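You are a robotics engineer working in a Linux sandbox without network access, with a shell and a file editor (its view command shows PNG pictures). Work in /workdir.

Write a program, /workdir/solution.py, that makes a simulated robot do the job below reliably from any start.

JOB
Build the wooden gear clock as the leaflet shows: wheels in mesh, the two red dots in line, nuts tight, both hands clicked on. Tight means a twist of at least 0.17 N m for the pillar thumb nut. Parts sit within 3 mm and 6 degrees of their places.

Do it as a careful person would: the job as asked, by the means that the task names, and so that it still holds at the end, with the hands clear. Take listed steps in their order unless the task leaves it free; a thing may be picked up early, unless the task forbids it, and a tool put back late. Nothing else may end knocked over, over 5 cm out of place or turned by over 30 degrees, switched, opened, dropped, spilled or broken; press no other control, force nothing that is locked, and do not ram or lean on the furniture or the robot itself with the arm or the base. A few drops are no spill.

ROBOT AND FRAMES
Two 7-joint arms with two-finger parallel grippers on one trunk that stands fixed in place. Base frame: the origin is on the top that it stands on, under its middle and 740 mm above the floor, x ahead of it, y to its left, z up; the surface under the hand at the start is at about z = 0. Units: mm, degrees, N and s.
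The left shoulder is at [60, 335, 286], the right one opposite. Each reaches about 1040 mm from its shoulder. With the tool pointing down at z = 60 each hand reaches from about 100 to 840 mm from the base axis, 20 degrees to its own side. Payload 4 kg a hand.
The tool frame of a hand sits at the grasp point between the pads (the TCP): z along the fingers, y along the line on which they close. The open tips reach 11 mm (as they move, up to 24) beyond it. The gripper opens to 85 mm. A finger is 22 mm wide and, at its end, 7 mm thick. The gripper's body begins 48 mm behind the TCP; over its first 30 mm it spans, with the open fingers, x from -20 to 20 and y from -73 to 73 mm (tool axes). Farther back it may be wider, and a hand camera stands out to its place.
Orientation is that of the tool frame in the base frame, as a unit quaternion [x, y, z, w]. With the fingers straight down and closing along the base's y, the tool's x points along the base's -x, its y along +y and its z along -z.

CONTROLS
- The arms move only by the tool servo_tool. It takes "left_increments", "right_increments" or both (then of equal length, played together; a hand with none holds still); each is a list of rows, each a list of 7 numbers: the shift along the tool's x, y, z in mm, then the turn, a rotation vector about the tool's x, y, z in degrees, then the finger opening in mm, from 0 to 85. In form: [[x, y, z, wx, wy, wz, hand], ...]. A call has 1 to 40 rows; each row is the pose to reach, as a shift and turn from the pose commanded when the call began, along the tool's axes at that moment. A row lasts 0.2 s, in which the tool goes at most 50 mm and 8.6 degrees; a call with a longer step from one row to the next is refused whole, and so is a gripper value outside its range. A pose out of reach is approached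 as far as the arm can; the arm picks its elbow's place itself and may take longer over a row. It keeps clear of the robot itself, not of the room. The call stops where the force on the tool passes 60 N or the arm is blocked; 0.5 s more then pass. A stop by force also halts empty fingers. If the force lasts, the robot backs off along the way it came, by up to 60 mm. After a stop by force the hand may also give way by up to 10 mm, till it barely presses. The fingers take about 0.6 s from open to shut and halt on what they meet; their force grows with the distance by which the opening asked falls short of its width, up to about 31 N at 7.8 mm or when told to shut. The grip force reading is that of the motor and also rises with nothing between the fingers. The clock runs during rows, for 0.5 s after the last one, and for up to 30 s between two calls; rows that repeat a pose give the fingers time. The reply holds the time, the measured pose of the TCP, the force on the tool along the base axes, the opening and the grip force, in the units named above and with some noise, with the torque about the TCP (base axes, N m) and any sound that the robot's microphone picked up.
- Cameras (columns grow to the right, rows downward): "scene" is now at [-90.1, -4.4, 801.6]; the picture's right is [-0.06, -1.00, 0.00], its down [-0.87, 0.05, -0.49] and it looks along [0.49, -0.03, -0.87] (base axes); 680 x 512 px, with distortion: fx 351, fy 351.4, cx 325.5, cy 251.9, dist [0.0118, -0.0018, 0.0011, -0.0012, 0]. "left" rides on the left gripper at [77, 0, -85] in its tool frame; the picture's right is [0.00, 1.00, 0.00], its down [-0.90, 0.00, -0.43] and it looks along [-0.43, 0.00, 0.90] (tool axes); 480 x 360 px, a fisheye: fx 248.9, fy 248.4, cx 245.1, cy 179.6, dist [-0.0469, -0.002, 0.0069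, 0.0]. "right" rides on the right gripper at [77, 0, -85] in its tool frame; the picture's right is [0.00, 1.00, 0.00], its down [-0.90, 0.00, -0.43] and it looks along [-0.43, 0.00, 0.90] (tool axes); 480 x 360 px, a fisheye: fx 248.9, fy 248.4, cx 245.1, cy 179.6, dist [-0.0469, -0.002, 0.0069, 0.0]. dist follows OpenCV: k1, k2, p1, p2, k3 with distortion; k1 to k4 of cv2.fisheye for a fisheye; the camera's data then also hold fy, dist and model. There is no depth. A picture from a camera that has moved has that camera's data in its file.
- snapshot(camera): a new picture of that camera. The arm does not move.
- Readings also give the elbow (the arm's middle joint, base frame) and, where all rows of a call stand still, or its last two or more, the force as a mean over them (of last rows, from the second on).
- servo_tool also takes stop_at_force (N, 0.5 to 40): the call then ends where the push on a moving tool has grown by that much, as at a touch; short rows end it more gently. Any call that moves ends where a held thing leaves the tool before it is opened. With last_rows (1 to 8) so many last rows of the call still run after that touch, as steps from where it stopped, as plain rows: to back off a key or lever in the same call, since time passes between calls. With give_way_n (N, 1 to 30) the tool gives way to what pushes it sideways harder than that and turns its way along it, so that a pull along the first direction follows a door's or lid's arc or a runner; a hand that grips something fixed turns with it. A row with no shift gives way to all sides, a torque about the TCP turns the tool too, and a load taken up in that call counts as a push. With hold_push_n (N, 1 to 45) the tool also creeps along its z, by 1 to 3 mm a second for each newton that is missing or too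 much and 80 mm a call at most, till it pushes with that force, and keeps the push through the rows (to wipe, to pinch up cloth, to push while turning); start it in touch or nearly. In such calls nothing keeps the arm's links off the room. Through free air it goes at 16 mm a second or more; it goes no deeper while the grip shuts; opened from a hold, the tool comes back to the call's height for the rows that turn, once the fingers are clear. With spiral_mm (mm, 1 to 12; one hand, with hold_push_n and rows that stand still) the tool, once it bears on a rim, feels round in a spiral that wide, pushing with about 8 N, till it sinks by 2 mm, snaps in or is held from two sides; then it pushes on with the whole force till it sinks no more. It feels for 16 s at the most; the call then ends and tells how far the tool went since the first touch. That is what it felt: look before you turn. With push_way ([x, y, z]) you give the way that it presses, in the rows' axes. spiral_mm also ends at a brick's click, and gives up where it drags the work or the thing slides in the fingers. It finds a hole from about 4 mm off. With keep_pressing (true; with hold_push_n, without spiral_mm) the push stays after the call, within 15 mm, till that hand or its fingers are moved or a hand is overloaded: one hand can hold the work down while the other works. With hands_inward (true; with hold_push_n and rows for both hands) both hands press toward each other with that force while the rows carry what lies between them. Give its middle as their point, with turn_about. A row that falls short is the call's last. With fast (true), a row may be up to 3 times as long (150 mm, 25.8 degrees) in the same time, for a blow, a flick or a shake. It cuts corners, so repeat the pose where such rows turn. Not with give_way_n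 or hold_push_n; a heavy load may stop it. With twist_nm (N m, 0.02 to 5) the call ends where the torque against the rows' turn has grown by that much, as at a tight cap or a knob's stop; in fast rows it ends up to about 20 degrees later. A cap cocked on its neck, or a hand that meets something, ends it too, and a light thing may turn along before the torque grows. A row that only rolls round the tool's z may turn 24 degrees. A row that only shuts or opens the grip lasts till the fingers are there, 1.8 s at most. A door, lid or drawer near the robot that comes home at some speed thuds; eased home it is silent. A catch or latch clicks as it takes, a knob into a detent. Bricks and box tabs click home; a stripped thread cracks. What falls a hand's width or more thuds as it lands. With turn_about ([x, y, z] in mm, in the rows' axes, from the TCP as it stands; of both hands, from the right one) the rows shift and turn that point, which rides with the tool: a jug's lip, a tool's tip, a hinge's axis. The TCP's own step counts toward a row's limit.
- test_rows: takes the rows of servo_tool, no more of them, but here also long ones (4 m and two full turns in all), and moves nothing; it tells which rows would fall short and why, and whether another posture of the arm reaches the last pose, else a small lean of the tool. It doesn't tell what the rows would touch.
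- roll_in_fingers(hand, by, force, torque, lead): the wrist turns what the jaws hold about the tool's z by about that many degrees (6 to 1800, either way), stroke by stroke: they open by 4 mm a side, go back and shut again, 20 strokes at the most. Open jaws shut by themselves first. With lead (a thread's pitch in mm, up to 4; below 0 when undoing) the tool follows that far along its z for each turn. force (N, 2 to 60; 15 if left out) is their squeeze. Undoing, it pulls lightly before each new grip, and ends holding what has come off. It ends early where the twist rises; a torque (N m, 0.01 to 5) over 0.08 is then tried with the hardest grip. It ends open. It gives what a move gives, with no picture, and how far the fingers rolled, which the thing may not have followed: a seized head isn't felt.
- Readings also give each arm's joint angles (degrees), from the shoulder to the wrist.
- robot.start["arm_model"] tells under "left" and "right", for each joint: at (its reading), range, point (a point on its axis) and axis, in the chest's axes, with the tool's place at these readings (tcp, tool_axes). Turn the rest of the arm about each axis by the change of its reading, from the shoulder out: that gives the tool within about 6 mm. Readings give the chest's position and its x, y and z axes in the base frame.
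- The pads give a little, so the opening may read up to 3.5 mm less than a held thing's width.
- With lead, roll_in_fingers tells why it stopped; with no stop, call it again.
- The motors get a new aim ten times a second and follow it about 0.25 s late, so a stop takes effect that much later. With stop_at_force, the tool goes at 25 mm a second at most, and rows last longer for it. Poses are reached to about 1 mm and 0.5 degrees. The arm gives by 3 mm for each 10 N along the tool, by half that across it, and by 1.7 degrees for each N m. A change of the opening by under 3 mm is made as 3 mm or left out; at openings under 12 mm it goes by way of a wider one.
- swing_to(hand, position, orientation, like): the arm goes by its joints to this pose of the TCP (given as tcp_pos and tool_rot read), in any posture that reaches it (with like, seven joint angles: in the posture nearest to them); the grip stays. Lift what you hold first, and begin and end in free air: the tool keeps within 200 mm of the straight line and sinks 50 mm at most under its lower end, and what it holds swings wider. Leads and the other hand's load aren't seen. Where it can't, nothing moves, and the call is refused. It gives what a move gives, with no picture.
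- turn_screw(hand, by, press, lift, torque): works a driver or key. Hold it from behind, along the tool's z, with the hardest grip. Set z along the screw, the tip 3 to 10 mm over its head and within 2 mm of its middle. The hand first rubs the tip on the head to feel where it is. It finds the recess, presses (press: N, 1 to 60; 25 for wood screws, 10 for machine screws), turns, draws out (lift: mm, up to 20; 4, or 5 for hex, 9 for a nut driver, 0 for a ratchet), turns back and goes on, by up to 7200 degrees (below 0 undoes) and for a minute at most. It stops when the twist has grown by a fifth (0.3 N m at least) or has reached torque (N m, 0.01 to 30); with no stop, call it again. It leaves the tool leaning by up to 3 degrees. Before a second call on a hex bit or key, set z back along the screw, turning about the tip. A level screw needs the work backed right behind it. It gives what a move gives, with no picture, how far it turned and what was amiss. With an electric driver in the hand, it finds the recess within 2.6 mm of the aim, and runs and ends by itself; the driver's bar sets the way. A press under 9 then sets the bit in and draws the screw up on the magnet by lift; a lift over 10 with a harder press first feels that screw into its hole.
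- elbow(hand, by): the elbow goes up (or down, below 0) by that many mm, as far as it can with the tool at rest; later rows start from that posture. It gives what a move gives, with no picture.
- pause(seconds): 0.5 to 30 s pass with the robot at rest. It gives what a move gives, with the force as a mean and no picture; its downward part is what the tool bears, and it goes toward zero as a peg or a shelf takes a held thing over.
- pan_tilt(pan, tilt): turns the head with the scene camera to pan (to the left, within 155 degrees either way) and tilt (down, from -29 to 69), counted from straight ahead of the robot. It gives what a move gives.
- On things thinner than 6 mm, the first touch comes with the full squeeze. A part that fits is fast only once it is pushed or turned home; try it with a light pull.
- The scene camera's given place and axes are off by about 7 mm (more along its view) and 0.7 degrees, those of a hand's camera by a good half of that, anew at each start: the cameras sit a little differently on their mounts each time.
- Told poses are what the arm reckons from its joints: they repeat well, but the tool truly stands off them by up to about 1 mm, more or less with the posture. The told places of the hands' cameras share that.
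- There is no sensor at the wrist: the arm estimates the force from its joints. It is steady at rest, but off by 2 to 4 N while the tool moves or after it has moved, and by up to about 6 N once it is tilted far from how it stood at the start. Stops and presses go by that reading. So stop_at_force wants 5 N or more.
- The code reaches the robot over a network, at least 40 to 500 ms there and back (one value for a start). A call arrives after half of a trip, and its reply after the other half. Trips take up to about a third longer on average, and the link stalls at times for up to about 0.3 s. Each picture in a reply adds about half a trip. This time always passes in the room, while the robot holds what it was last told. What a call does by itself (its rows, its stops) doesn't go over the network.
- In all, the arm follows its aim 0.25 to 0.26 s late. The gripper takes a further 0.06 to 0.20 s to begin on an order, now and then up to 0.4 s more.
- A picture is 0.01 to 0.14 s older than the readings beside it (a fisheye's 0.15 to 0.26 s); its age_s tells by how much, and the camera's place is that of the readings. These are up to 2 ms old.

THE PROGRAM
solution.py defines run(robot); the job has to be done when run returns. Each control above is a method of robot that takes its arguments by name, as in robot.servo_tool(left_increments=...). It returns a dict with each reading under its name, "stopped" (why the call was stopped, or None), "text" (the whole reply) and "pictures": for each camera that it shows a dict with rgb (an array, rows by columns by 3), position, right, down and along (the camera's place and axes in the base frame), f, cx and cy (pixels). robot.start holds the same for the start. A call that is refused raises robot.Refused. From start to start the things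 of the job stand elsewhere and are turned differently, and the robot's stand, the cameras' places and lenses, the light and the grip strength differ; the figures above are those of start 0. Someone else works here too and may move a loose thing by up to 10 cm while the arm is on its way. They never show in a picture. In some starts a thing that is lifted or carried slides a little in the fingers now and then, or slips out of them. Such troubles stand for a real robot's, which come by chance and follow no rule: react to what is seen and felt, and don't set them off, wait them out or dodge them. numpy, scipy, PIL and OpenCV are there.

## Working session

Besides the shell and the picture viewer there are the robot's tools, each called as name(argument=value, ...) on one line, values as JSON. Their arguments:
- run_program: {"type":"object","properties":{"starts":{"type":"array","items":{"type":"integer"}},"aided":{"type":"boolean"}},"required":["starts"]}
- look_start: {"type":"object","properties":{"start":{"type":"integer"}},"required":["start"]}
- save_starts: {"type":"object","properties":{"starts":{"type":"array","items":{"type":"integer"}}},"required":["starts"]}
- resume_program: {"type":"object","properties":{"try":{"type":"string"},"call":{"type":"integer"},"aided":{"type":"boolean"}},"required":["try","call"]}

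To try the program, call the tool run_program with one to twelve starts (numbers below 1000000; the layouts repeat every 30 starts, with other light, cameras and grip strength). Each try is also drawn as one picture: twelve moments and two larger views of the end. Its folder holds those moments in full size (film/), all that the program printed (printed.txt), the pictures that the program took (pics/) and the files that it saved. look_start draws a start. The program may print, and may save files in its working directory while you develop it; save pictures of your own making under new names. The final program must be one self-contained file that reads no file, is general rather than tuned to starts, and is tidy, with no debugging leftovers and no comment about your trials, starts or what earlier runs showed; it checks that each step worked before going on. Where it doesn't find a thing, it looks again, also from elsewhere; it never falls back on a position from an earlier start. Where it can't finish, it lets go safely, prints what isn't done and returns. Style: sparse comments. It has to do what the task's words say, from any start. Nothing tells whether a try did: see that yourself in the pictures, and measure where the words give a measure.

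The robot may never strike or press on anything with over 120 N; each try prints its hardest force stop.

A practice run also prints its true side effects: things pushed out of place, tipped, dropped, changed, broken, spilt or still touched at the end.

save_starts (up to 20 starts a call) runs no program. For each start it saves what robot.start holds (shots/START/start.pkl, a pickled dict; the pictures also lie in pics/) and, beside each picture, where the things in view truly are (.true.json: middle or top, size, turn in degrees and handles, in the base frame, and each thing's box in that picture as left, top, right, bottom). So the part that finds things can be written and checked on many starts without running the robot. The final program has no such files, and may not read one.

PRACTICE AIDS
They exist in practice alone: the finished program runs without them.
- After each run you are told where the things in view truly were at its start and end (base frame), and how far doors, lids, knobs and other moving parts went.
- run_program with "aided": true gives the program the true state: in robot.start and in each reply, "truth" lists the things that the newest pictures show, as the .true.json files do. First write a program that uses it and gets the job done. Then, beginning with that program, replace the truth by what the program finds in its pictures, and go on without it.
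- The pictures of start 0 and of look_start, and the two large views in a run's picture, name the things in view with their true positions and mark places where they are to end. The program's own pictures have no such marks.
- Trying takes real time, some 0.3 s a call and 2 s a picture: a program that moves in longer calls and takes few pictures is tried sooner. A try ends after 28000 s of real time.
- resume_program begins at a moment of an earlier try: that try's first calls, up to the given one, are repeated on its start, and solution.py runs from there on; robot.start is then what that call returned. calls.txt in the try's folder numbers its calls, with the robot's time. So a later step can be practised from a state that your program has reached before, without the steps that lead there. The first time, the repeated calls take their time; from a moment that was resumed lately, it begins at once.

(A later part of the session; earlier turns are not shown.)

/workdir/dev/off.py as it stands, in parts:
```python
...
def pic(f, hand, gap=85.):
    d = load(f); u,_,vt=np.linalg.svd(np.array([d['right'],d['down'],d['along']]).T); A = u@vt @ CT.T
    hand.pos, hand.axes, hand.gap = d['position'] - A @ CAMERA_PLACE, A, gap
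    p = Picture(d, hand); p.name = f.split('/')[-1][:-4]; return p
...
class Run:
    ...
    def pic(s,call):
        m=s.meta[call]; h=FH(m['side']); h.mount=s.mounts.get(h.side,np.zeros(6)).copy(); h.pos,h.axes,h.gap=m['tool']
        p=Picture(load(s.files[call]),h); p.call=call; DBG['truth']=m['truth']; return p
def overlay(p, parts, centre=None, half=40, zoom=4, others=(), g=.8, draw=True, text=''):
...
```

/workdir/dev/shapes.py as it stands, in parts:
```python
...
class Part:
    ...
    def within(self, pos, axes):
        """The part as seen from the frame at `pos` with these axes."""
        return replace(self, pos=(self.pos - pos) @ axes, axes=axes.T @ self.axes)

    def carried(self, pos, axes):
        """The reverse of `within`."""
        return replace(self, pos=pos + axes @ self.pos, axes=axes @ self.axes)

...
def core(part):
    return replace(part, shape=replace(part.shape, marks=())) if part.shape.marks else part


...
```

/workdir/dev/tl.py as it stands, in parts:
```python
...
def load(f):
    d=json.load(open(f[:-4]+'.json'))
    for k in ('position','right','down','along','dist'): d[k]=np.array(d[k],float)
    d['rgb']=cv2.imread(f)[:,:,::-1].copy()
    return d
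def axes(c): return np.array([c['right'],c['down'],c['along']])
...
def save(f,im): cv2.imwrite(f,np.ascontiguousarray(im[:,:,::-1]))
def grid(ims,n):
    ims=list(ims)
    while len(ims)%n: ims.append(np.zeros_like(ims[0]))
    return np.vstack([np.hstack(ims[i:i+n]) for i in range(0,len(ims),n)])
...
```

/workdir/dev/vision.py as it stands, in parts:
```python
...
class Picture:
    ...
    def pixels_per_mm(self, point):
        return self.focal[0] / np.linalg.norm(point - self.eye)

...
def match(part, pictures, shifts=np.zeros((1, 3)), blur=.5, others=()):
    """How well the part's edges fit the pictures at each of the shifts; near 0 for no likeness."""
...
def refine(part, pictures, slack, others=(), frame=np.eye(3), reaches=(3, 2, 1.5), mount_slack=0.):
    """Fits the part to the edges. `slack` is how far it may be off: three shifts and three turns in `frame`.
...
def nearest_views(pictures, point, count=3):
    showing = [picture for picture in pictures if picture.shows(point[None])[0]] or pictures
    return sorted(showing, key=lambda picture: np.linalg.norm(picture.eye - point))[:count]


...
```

View /workdir/v/a.png

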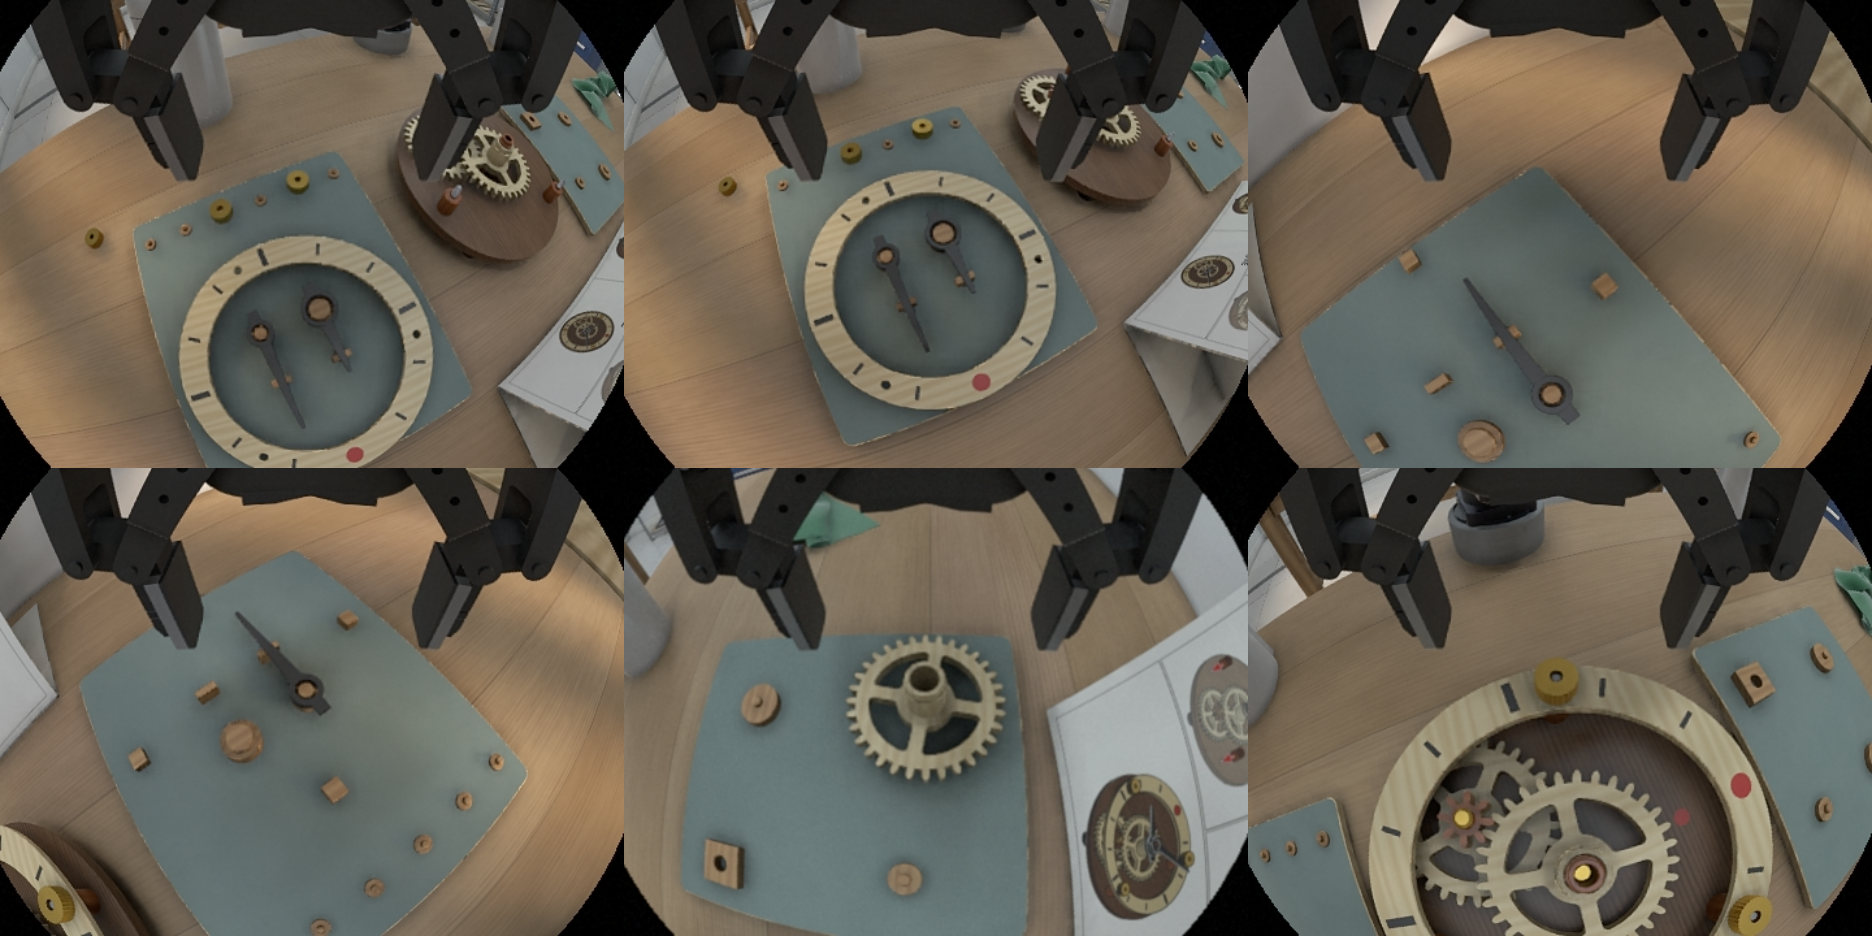

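```bash
cd /workdir/dev; r=35; grep -v -e spare -e stock -e leaning ../runs/018_start$r/log.txt | cut -c1-170 | awk '/step 11 /,/step 13 /' | grep -v -e near -e ' plate '; for r in 35 60 31 33 40 50; do echo == $r; grep -e stock -e spare ../runs/018_start$r/log.txt | awk -v k=$(grep -m1 -e stock ../runs/018_start$r/log.txt | cut -d' ' -f1) '$1==k' | awk '{ $1="";$2=""; print}' | cut -c1-100 | grep -e cannon -e hour -e spare; done
```

```text
758 1580s == step 11 short hand real 2578
766 1589s inspected right short hand [370.7 -299.6 20.6] 0.00 -0.12 0.60 ERR[-0.30 -0.60 0.60] T0 S-0.1
767 1589s grip right 3 3.96 [370.7 -299.6 44.5] -180.1 0
770 1597s hover [0.51 0.36 -0.02] 0.59 ERR[0.30 0.00 0.60] T0 S0.7
772 1602s closed 30.8 [-0.25 0.40 -0.09] [-0.20 -2.40 1.60]
778 1612s in hand [0.21 0.00 23.8] [0.84 -0.35 0.12] [0.00 0.00 1.32] 0.52 | slid [2.77 -0.09 1.11] [-0.03 10.1 0.64] 0.57 ERR[-0.20 0.60 0.70] T0 S-0.3
782 1618s in hand [1.05 -0.35 24.0] [-0.29 0.10 -0.08] [0.00 0.00 -0.93] 0.49 | slid [6.53 0.18 -5.33] [0.02 13.4 -0.22] 0.52 ERR[-0.30 0.10 -0.10] T0 S0.3
784 1622s lowered 72.7 [0.33 0.93 1.16] [-0.80 -1.00 3.50] True
790 1630s seated? [0.09 0.22 -0.37] -0.96 0.57 ERR[0.20 -0.60 -0.80] T0 S0.4
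793 1637s    ! servo_tool heard: snap
793 1637s pressed 14 [0.78 0.43 -0.06] [0.30 -1.10 2.90] stopped in row 10 (right hand): the force on the tool changed by as much as was asked; the commanded pose now lie
796 1641s DONE short hand
796 1641s == step 12 long hand real 2645
804 1650s inspected right long hand [370.2 -350.9 21.6] 0.00 0.39 0.57 ERR[-0.80 0.30 1.60] T0 S0.4
805 1650s grip right 3 5.66 [370.2 -350.9 46.1] -179.6 0
808 1659s hover [1.68 -0.60 0.02] 0.54 ERR[0.90 -0.80 1.60] T0 S-0.5
810 1664s closed 21.2 [-0.33 0.42 0.31] [-0.20 -1.00 1.00]
816 1672s in hand [0.28 0.00 24.7] [0.41 0.12 0.02] [-0.00 -0.00 -0.29] 0.44 | slid [9.23 0.07 -7.45] [0.01 20.3 -0.11] 0.42 ERR[1.20 0.60 1.20] T0 S-0.3
820 1677s in hand [0.69 0.12 24.8] [-0.29 0.21 -0.17] [0.00 0.00 -0.03] 0.45 | slid [11.2 0.09 -5.01] [-0.00 9.65 0.23] 0.43 ERR[0.80 -0.10 1.90] T0 S0.4
822 1681s lowered 86.5 [0.13 0.28 7.53] [0.30 -1.60 2.00] True
828 1686s in hand [0.40 0.33 24.6] [0.69 -0.20 0.11] [-0.00 0.00 0.04] 0.43 | slid [9.18 -0.20 -7.23] [-0.02 19.3 0.22] 0.43 ERR[1.30 0.80 1.90] T0 S0.3
832 1691s in hand [1.09 0.13 24.7] [-0.84 0.30 -0.35] [-0.00 0.00 -0.26] 0.44 | slid [9.18 0.03 -3.43] [-0.00 10.2 0.07] 0.46 ERR[0.90 -0.20 2.10] T0 S0.6
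834 1695s lowered 85.9 [0.72 0.11 6.88] [0.50 -1.50 0.80] True
837 1699s lowered 87.0 [-0.78 -0.09 7.98] [0.30 -0.40 0.60] True
840 1704s lowered 82.1 [1.22 -0.49 3.08] [0.10 -0.30 2.00] True
846 1711s seated? [0.27 0.01 2.41] 0.16 0.52 ERR[0.40 -0.30 3.50] T5 S0.5
849 1719s    ! servo_tool heard: snap
849 1719s pressed 14 [0.52 0.34 -2.33] [-0.20 -2.00 2.90] stopped in row 11 (right hand): the force on the tool changed by as much as was asked; the commanded pose now li
852 1723s DONE long hand
== 35
  stock cannon pinion [394.6 131.1 27.3] 0.57 0.39 ERR[4.60 0.10 -16.7] T0 S15.0
  spare minute wheel [398.1 234.8 39.3] 0.44 0.63 ERR[118.1 -8.20 9.30] T0 S-29.0
  spare long hand [247.8 -343.0 32.2] 1.15 0.29 ERR[-167.0 -23.2 8.70] T0 S-109.1
  spare long hand [247.3 -265.3 29.5] 2.25 0.28 ERR[-167.1 54.4 7.50] T0 S-108.3
  spare long hand [371.0 -298.3 25.3] 3.75 0.27 ERR[-0.10 52.4 0.30] T0 S-0.5
== 60
  stock hour wheel [403.9 352.6 36.9] 0.30 0.56 ERR[-0.10 2.60 -1.10] T0 S-9.9
  stock cannon pinion [392.3 242.9 43.2] 1.56 0.34 ERR[0.30 2.90 -0.80] T0 S16.5
  spare long hand [372.1 -196.0 32.7] 0.28 0.32 ERR[-39.9 23.0 9.80] T0 S-103.9
  spare long hand [248.9 -245.6 28.5] 2.59 0.28 ERR[-165.7 36.7 5.50] T0 S108.6
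  spare short hand [495.4 -115.8 5.70] 0.76 0.26 ERR[91.1 88.0 -17.1] T0 S163.8
== 31
  stock hour wheel [416.9 299.7 37.5] 0.32 0.57 ERR[1.90 1.70 -0.50] T0 S-9.3
  stock cannon pinion [395.2 194.1 26.2] 0.26 0.36 ERR[6.20 3.10 -17.8] T0 S14.0
  spare short hand [366.8 -304.1 17.2] 2.57 0.39 ERR[-4.20 -53.8 -5.70] T0 S4.1
  spare long hand [243.9 -340.7 2.39] 1.35 0.30 ERR[-171.4 -8.70 -20.6] T0 S110.0
  spare long hand [248.1 -296.0 29.3] 2.88 0.28 ERR[-165.9 -26.4 7.60] T0 S-107.6
  spare thumb nut [269.5 189.2 24.9] 85.3 0.27 ERR[21.5 404.2 3.90] T0
== 33
  stock hour wheel [415.1 277.3 37.1] 0.29 0.61 ERR[2.10 -0.70 -0.90] T0 S-10.3
  stock cannon pinion [410.5 171.1 12.2] 102.0 0.37 ERR[8.50 3.10 -31.8] T0 S-16.0
  spare cannon pinion [487.4 -260.9 41.4] 107.9 0.25 ERR[85.4 -428.9 -2.60] T0 S-6.2
  spare long hand [248.1 -375.4 7.27] 1.28 0.25 ERR[-124.5 -84.6 -15.8] T0 S-17.9
== 40
  stock hour wheel [401.6 288.5 35.7] 1.05 0.51 ERR[-1.40 -1.50 -2.30] T0 S-10.0
  stock cannon pinion [399.5 186.4 12.2] 102.0 0.38 ERR[6.50 6.40 -31.8] T0 S-16.0
  spare short hand [551.9 -67.0 38.2] 0.47 0.33 ERR[177.6 172.0 15.1] T0 S-36.1
  spare long hand [245.2 -337.5 5.58] 1.76 0.30 ERR[-170.2 -5.50 -17.6] T0 S110.3
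  spare long hand [245.1 -177.1 3.52] 2.26 0.27 ERR[-170.1 92.9 -18.3] T0 S-109.8
  spare short hand [231.1 148.1 8.18] 1.75 0.25 ERR[-140.7 392.1 -15.2] T0 S-17.2
== 50
  stock hour wheel [407.8 340.2 35.8] 0.53 0.63 ERR[-1.20 -0.80 -2.20] T0 S-9.9
  stock cannon pinion [398.3 230.2 41.8] 0.70 0.39 ERR[-0.70 -0.80 -2.20] T0 S16.1
  spare short hand [240.7 -161.4 22.3] 2.27 0.37 ERR[-143.1 25.6 -1.30] T0 S-107.0
  spare long hand [358.2 -202.7 33.5] 0.92 0.36 ERR[-44.1 22.3 10.1] T0 S-107.0
  spare cannon pinion [464.8 -234.3 44.1] 98.7 0.25 ERR[65.8 -465.3 0.10] T0 S6.6
```

```bash
cd /workdir/dev; cat > t12.py <<'E'
from off import *
ims=[]
for run,nm in (('018_start31','cannon pinion'),('018_start40','cannon pinion'),('018_start35','hour wheel')):
    R=Run(run)
    cs=[c for c in R.cases if c['tag']=='inspect' and c['part'].score>.45 and c['part'].shape.name==nm][:2]
    part=cs[0]['part']
    sweep=[R.pic(k) for k in sorted(R.files)[:5]]
    for p in [R.pic(c['call']) for c in cs]+nearest_views(sweep,part.middle,3):
        h=(38 if nm[0]=='c' else 62)*p.pixels_per_mm(part.middle)
        ims.append(cv2.resize(overlay(p,[part],half=h,zoom=190/h,text='%.2f core %.2f'%(match(part,[p])[0],match(core(part),[p])[0])),(380,380)))
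save('/workdir/v/a.png',grid(ims,5))
E
python3 t12.py
```

```text
(no output)
```

View /workdir/v/a.png

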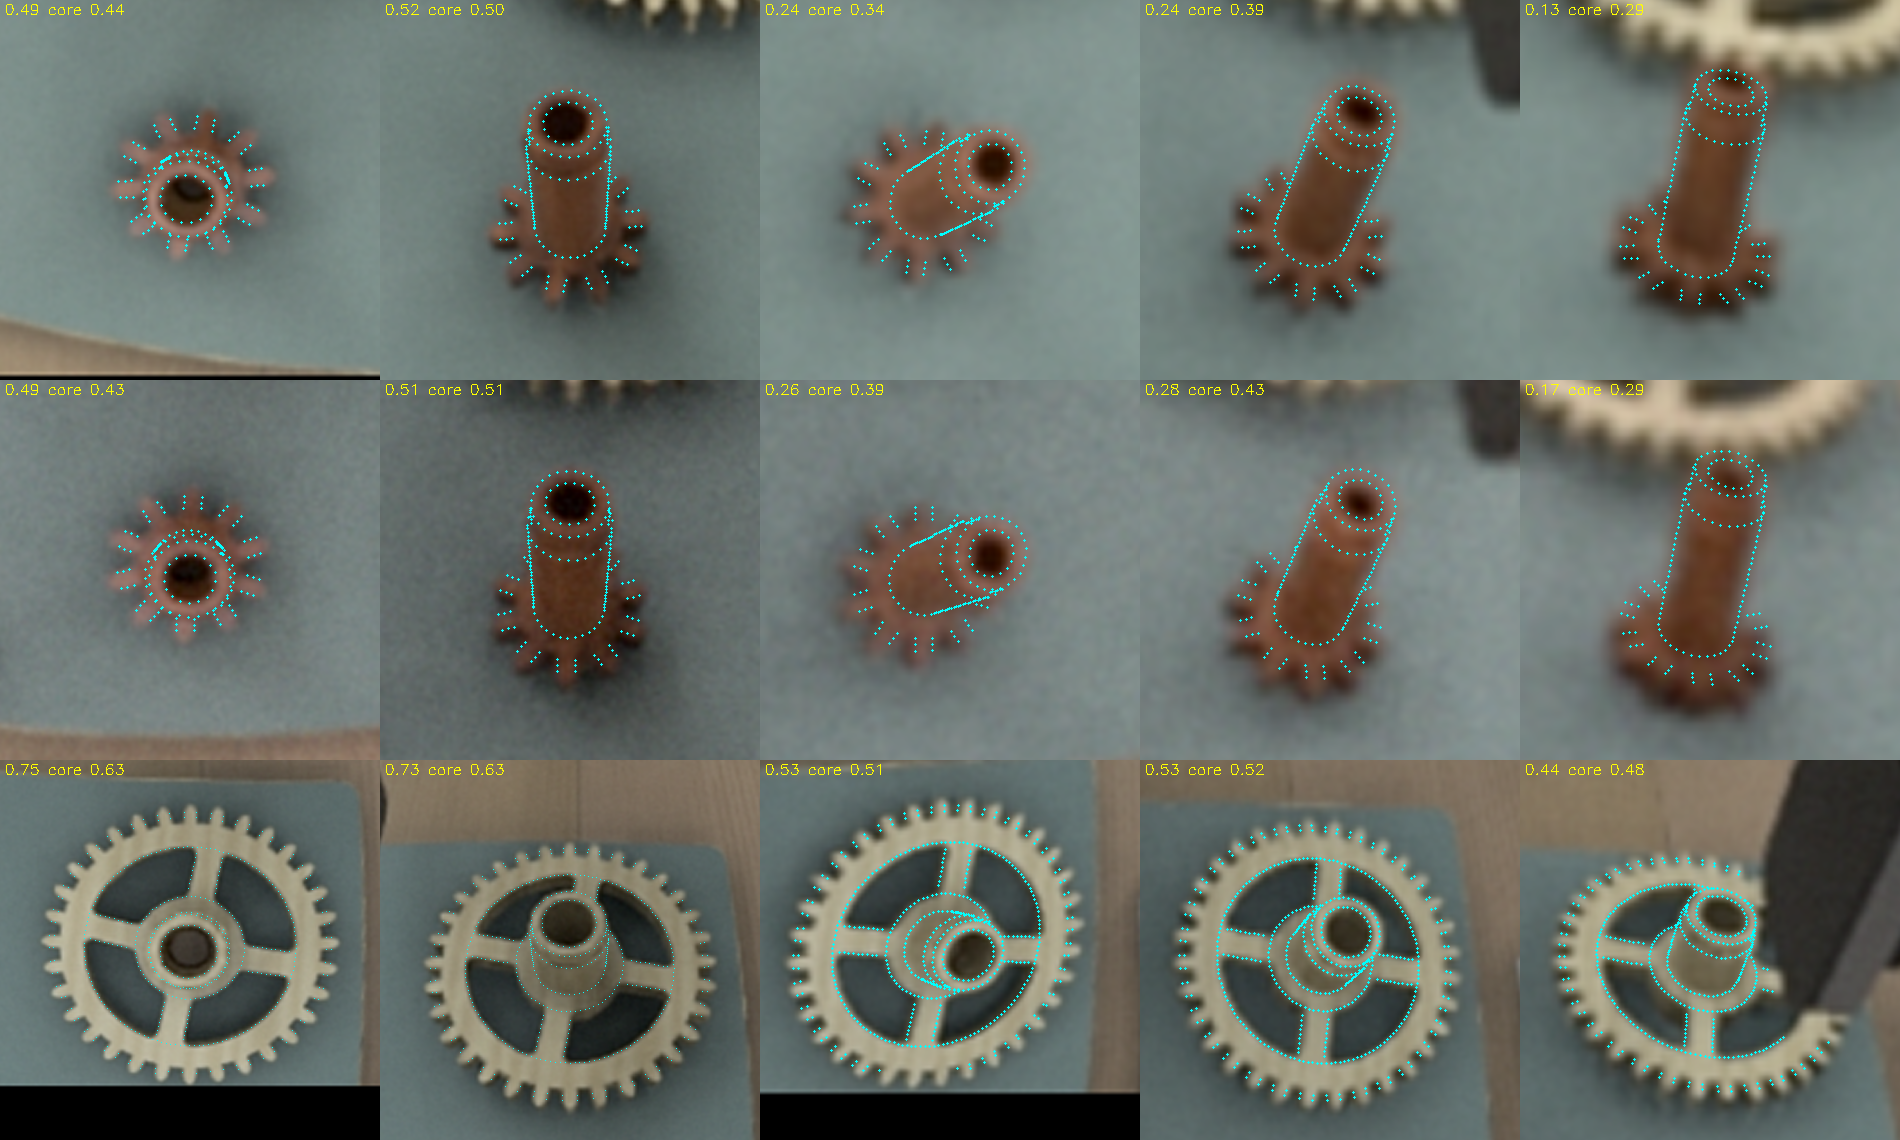

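```bash
cd /workdir/dev; cat > t13.py <<'E'
from off import *
for run in ['018_start35','018_start60','018_start31','018_start33','018_start40','018_start50']:
    R=Run(run); print('==',run); line=''; held=None
    for c in R.cases:
        if c['tag']=='hover': held=None; continue
        if c['tag']!='held': continue
        p=R.pic(c['call']); pos,axes,gap=p.tool
        if held is None:
            print(line); held=c['prior'].within(pos,axes); line='%-8s %d'%(held.shape.name[:8],c['call'])
        part=held.carried(pos,axes)
        if part.shape.marks: part=refine(part,[p],(.01,.01,.01,0,0,3),frame=axes)
        xs=np.arange(-10,10.1,.5)
        S=np.max([match(part,[p],xs[:,None]*axes[:,0]+y*axes[:,1],.6) for y in (-.7,0,.7)],axis=0)
        near=S[abs(xs)<=1].max(); far=abs(xs)>1.6
        line+=' | %.1f n%.2f f%.2f@%.0f'%(xs[S.argmax()],near,S[far].max(),xs[far][S[far].argmax()])
    print(line)
E
python3 t13.py | cut -c1-150; python3 - <<'E'
import pickle
st=pickle.load(open('/workdir/shots/0/start.pkl','rb')); m=st['arm_model']['left']; print(m['range']); print(m['point'])
E
```

```text
== 018_start35

cannon p 153 | -2.5 n0.33 f0.39@-2 | -2.0 n0.34 f0.42@-2 | -2.5 n0.32 f0.39@-2 | -2.0 n0.35 f0.42@-2
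arbor pi 209 | -1.0 n0.38 f0.36@-2 | 0.5 n0.39 f0.32@-2
minute w 248 | -0.5 n0.76 f0.36@-2 | 0.0 n0.79 f0.26@-2
hour whe 328 | -0.5 n0.65 f0.38@-2 | 0.0 n0.62 f0.30@2
ring pil 374 | -1.0 n0.54 f0.43@-2 | -0.5 n0.48 f0.32@-2
ring pil 412 | -1.5 n0.59 f0.63@-2 | -1.5 n0.62 f0.57@-2
ring pil 444 | -0.5 n0.56 f0.32@-2 | -0.5 n0.50 f0.35@-2
chapter  479 | 0.0 n0.76 f0.39@2 | 0.0 n0.90 f0.45@2
thumb nu 511 | 0.0 n0.68 f0.53@2 | 0.5 n0.64 f0.57@2 | -0.5 n0.68 f0.53@-2 | 0.5 n0.64 f0.58@2
thumb nu 586 | 0.0 n0.80 f0.25@-10 | 0.5 n0.78 f0.37@2 | 0.5 n0.78 f0.47@2 | 1.0 n0.78 f0.52@2
thumb nu 677 | 0.0 n0.79 f0.36@7 | 0.0 n0.78 f0.33@-2 | -0.5 n0.79 f0.44@-2 | -0.5 n0.78 f0.48@-2
short ha 778 | 1.5 n0.52 f0.50@2 | 0.5 n0.48 f0.45@3
long han 816 | 2.0 n0.48 f0.50@2 | 7.0 n0.47 f0.52@7 | 2.0 n0.46 f0.49@2 | 6.5 n0.44 f0.52@6
== 018_start60

cannon p 100 | -0.5 n0.39 f0.25@-2 | -0.5 n0.42 f0.28@-2
arbor pi 132 | 0.5 n0.34 f0.27@2 | 0.5 n0.38 f0.31@2
arbor pi 184 | -2.0 n0.49 f0.63@-2 | -2.0 n0.51 f0.65@-2
minute w 223 | 0.5 n0.60 f0.36@2 | 0.5 n0.75 f0.41@2
hour whe 259 | 0.5 n0.57 f0.34@2 | 0.0 n0.61 f0.31@2
ring pil 293 | -1.5 n0.53 f0.49@-2 | -1.5 n0.53 f0.53@-2
ring pil 325 | 0.5 n0.62 f0.35@-2 | 0.5 n0.57 f0.35@2
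ring pil 357 | -0.5 n0.54 f0.34@-2 | 0.0 n0.50 f0.29@-2
chapter  389 | 0.0 n0.79 f0.47@2 | 0.0 n0.83 f0.49@2
thumb nu 421 | 0.5 n0.60 f0.54@2 | 0.5 n0.60 f0.52@2
thumb nu 452 | 0.0 n0.75 f0.37@-2 | 0.0 n0.77 f0.43@-2 | 0.0 n0.72 f0.40@-2 | -0.5 n0.78 f0.48@-2
thumb nu 530 | 0.5 n0.73 f0.41@2 | 0.5 n0.77 f0.43@2
thumb nu 652 | 1.0 n0.56 f0.51@2 | 0.5 n0.58 f0.49@2 | 0.0 n0.52 f0.45@-2 | -0.5 n0.50 f0.44@-2 | 0.0 n0.52 f0.42@2 | -1.5 n0.52 f0.50@-2
thumb nu 748 | 0.0 n0.55 f0.45@2 | 0.0 n0.59 f0.51@2
thumb nu 787 | -0.5 n0.55 f0.43@2 | -0.5 n0.62 f0.47@2 | 0.5 n0.53 f0.46@2 | 0.5 n0.53 f0.50@2 | 0.0 n0.52 f0.42@-2 | 1.5 n0.49 f0.48@2
== 018_start31

cannon p 160 | -0.5 n0.46 f0.37@-2 | -0.5 n0.48 f0.38@-2
arbor pi 195 | -2.0 n0.44 f0.47@-2 | -2.0 n0.48 f0.51@-2
== 018_start33

cannon p 168 | -0.5 n0.40 f0.31@-2 | -0.5 n0.43 f0.29@-2
arbor pi 212 | 0.0 n0.52 f0.37@2 | 0.0 n0.52 f0.38@-2
minute w 248 | 0.0 n0.63 f0.22@2 | 0.0 n0.78 f0.23@2 | 0.0 n0.62 f0.22@-2 | -0.5 n0.78 f0.28@-2
hour whe 296 | 0.0 n0.60 f0.26@2 | 0.5 n0.61 f0.33@2
ring pil 342 | 0.0 n0.50 f0.29@-2 | 0.0 n0.54 f0.26@-6 | 0.0 n0.49 f0.22@-2 | -0.5 n0.55 f0.30@-2
ring pil 392 | -3.5 n0.09 f0.43@-4 | -4.0 n0.08 f0.60@-4
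ring pil 436 | 0.5 n0.53 f0.30@8 | 0.0 n0.55 f0.37@8
chapter  468 | 0.0 n0.77 f0.44@2 | 0.0 n0.79 f0.46@2
thumb nu 500 | 0.5 n0.75 f0.43@2 | 0.0 n0.73 f0.30@-2 | 0.0 n0.75 f0.35@2 | 0.5 n0.72 f0.39@2
thumb nu 581 | -0.5 n0.74 f0.29@-2 | 0.0 n0.66 f0.24@10 | 0.0 n0.73 f0.24@-10 | 0.0 n0.65 f0.24@10
thumb nu 681 | -0.5 n0.79 f0.42@-2 | -0.5 n0.79 f0.38@7
short ha 743 | 0.0 n0.51 f0.46@2 | 0.0 n0.47 f0.40@2
long han 781 | 2.5 n0.44 f0.46@2 | 7.5 n0.48 f0.55@8
long han 820 | 1.5 n0.41 f0.41@2 | 8.5 n0.47 f0.52@8
== 018_start40

cannon p 152 | -4.0 n0.18 f0.39@-4 | -4.5 n0.19 f0.37@-4 | -4.0 n0.20 f0.34@-4 | -4.5 n0.21 f0.37@-4 | -4.0 n0.21 f0.37@-4 | -4.5 n0.20 f0.38@-4
cannon p 248 | -1.0 n0.37 f0.32@-2 | -1.5 n0.32 f0.32@-2
== 018_start50

cannon p 100 | 0.0 n0.41 f0.23@3 | 0.0 n0.40 f0.25@4 | 0.0 n0.42 f0.24@-2 | 0.5 n0.38 f0.23@2
arbor pi 144 | 0.5 n0.46 f0.41@2 | 5.5 n0.07 f0.16@6 | 0.0 n0.46 f0.40@2 | 3.5 n0.08 f0.15@4 | 0.0 n0.52 f0.50@2 | 8.5 n0.08 f0.10@8
arbor pi 218 | 0.5 n0.60 f0.29@2 | 0.5 n0.53 f0.34@2
[[-175.0, 175.0], [-126.0, 126.0], [-175.0, 175.0], [2.0, 145.0], [-175.0, 175.0], [-117.0, 117.0], [-175.0, 175.0]]
[[60.0, 330.0, -128.3], [60.2, 335.4, 0.0], [117.4, 340.0, 202.5], [171.4, 332.7, 405.8], [340.5, 222.0, 354.6], [428.0, 168.3, 328.2], [427.8, 168.2, 160.7]]
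```

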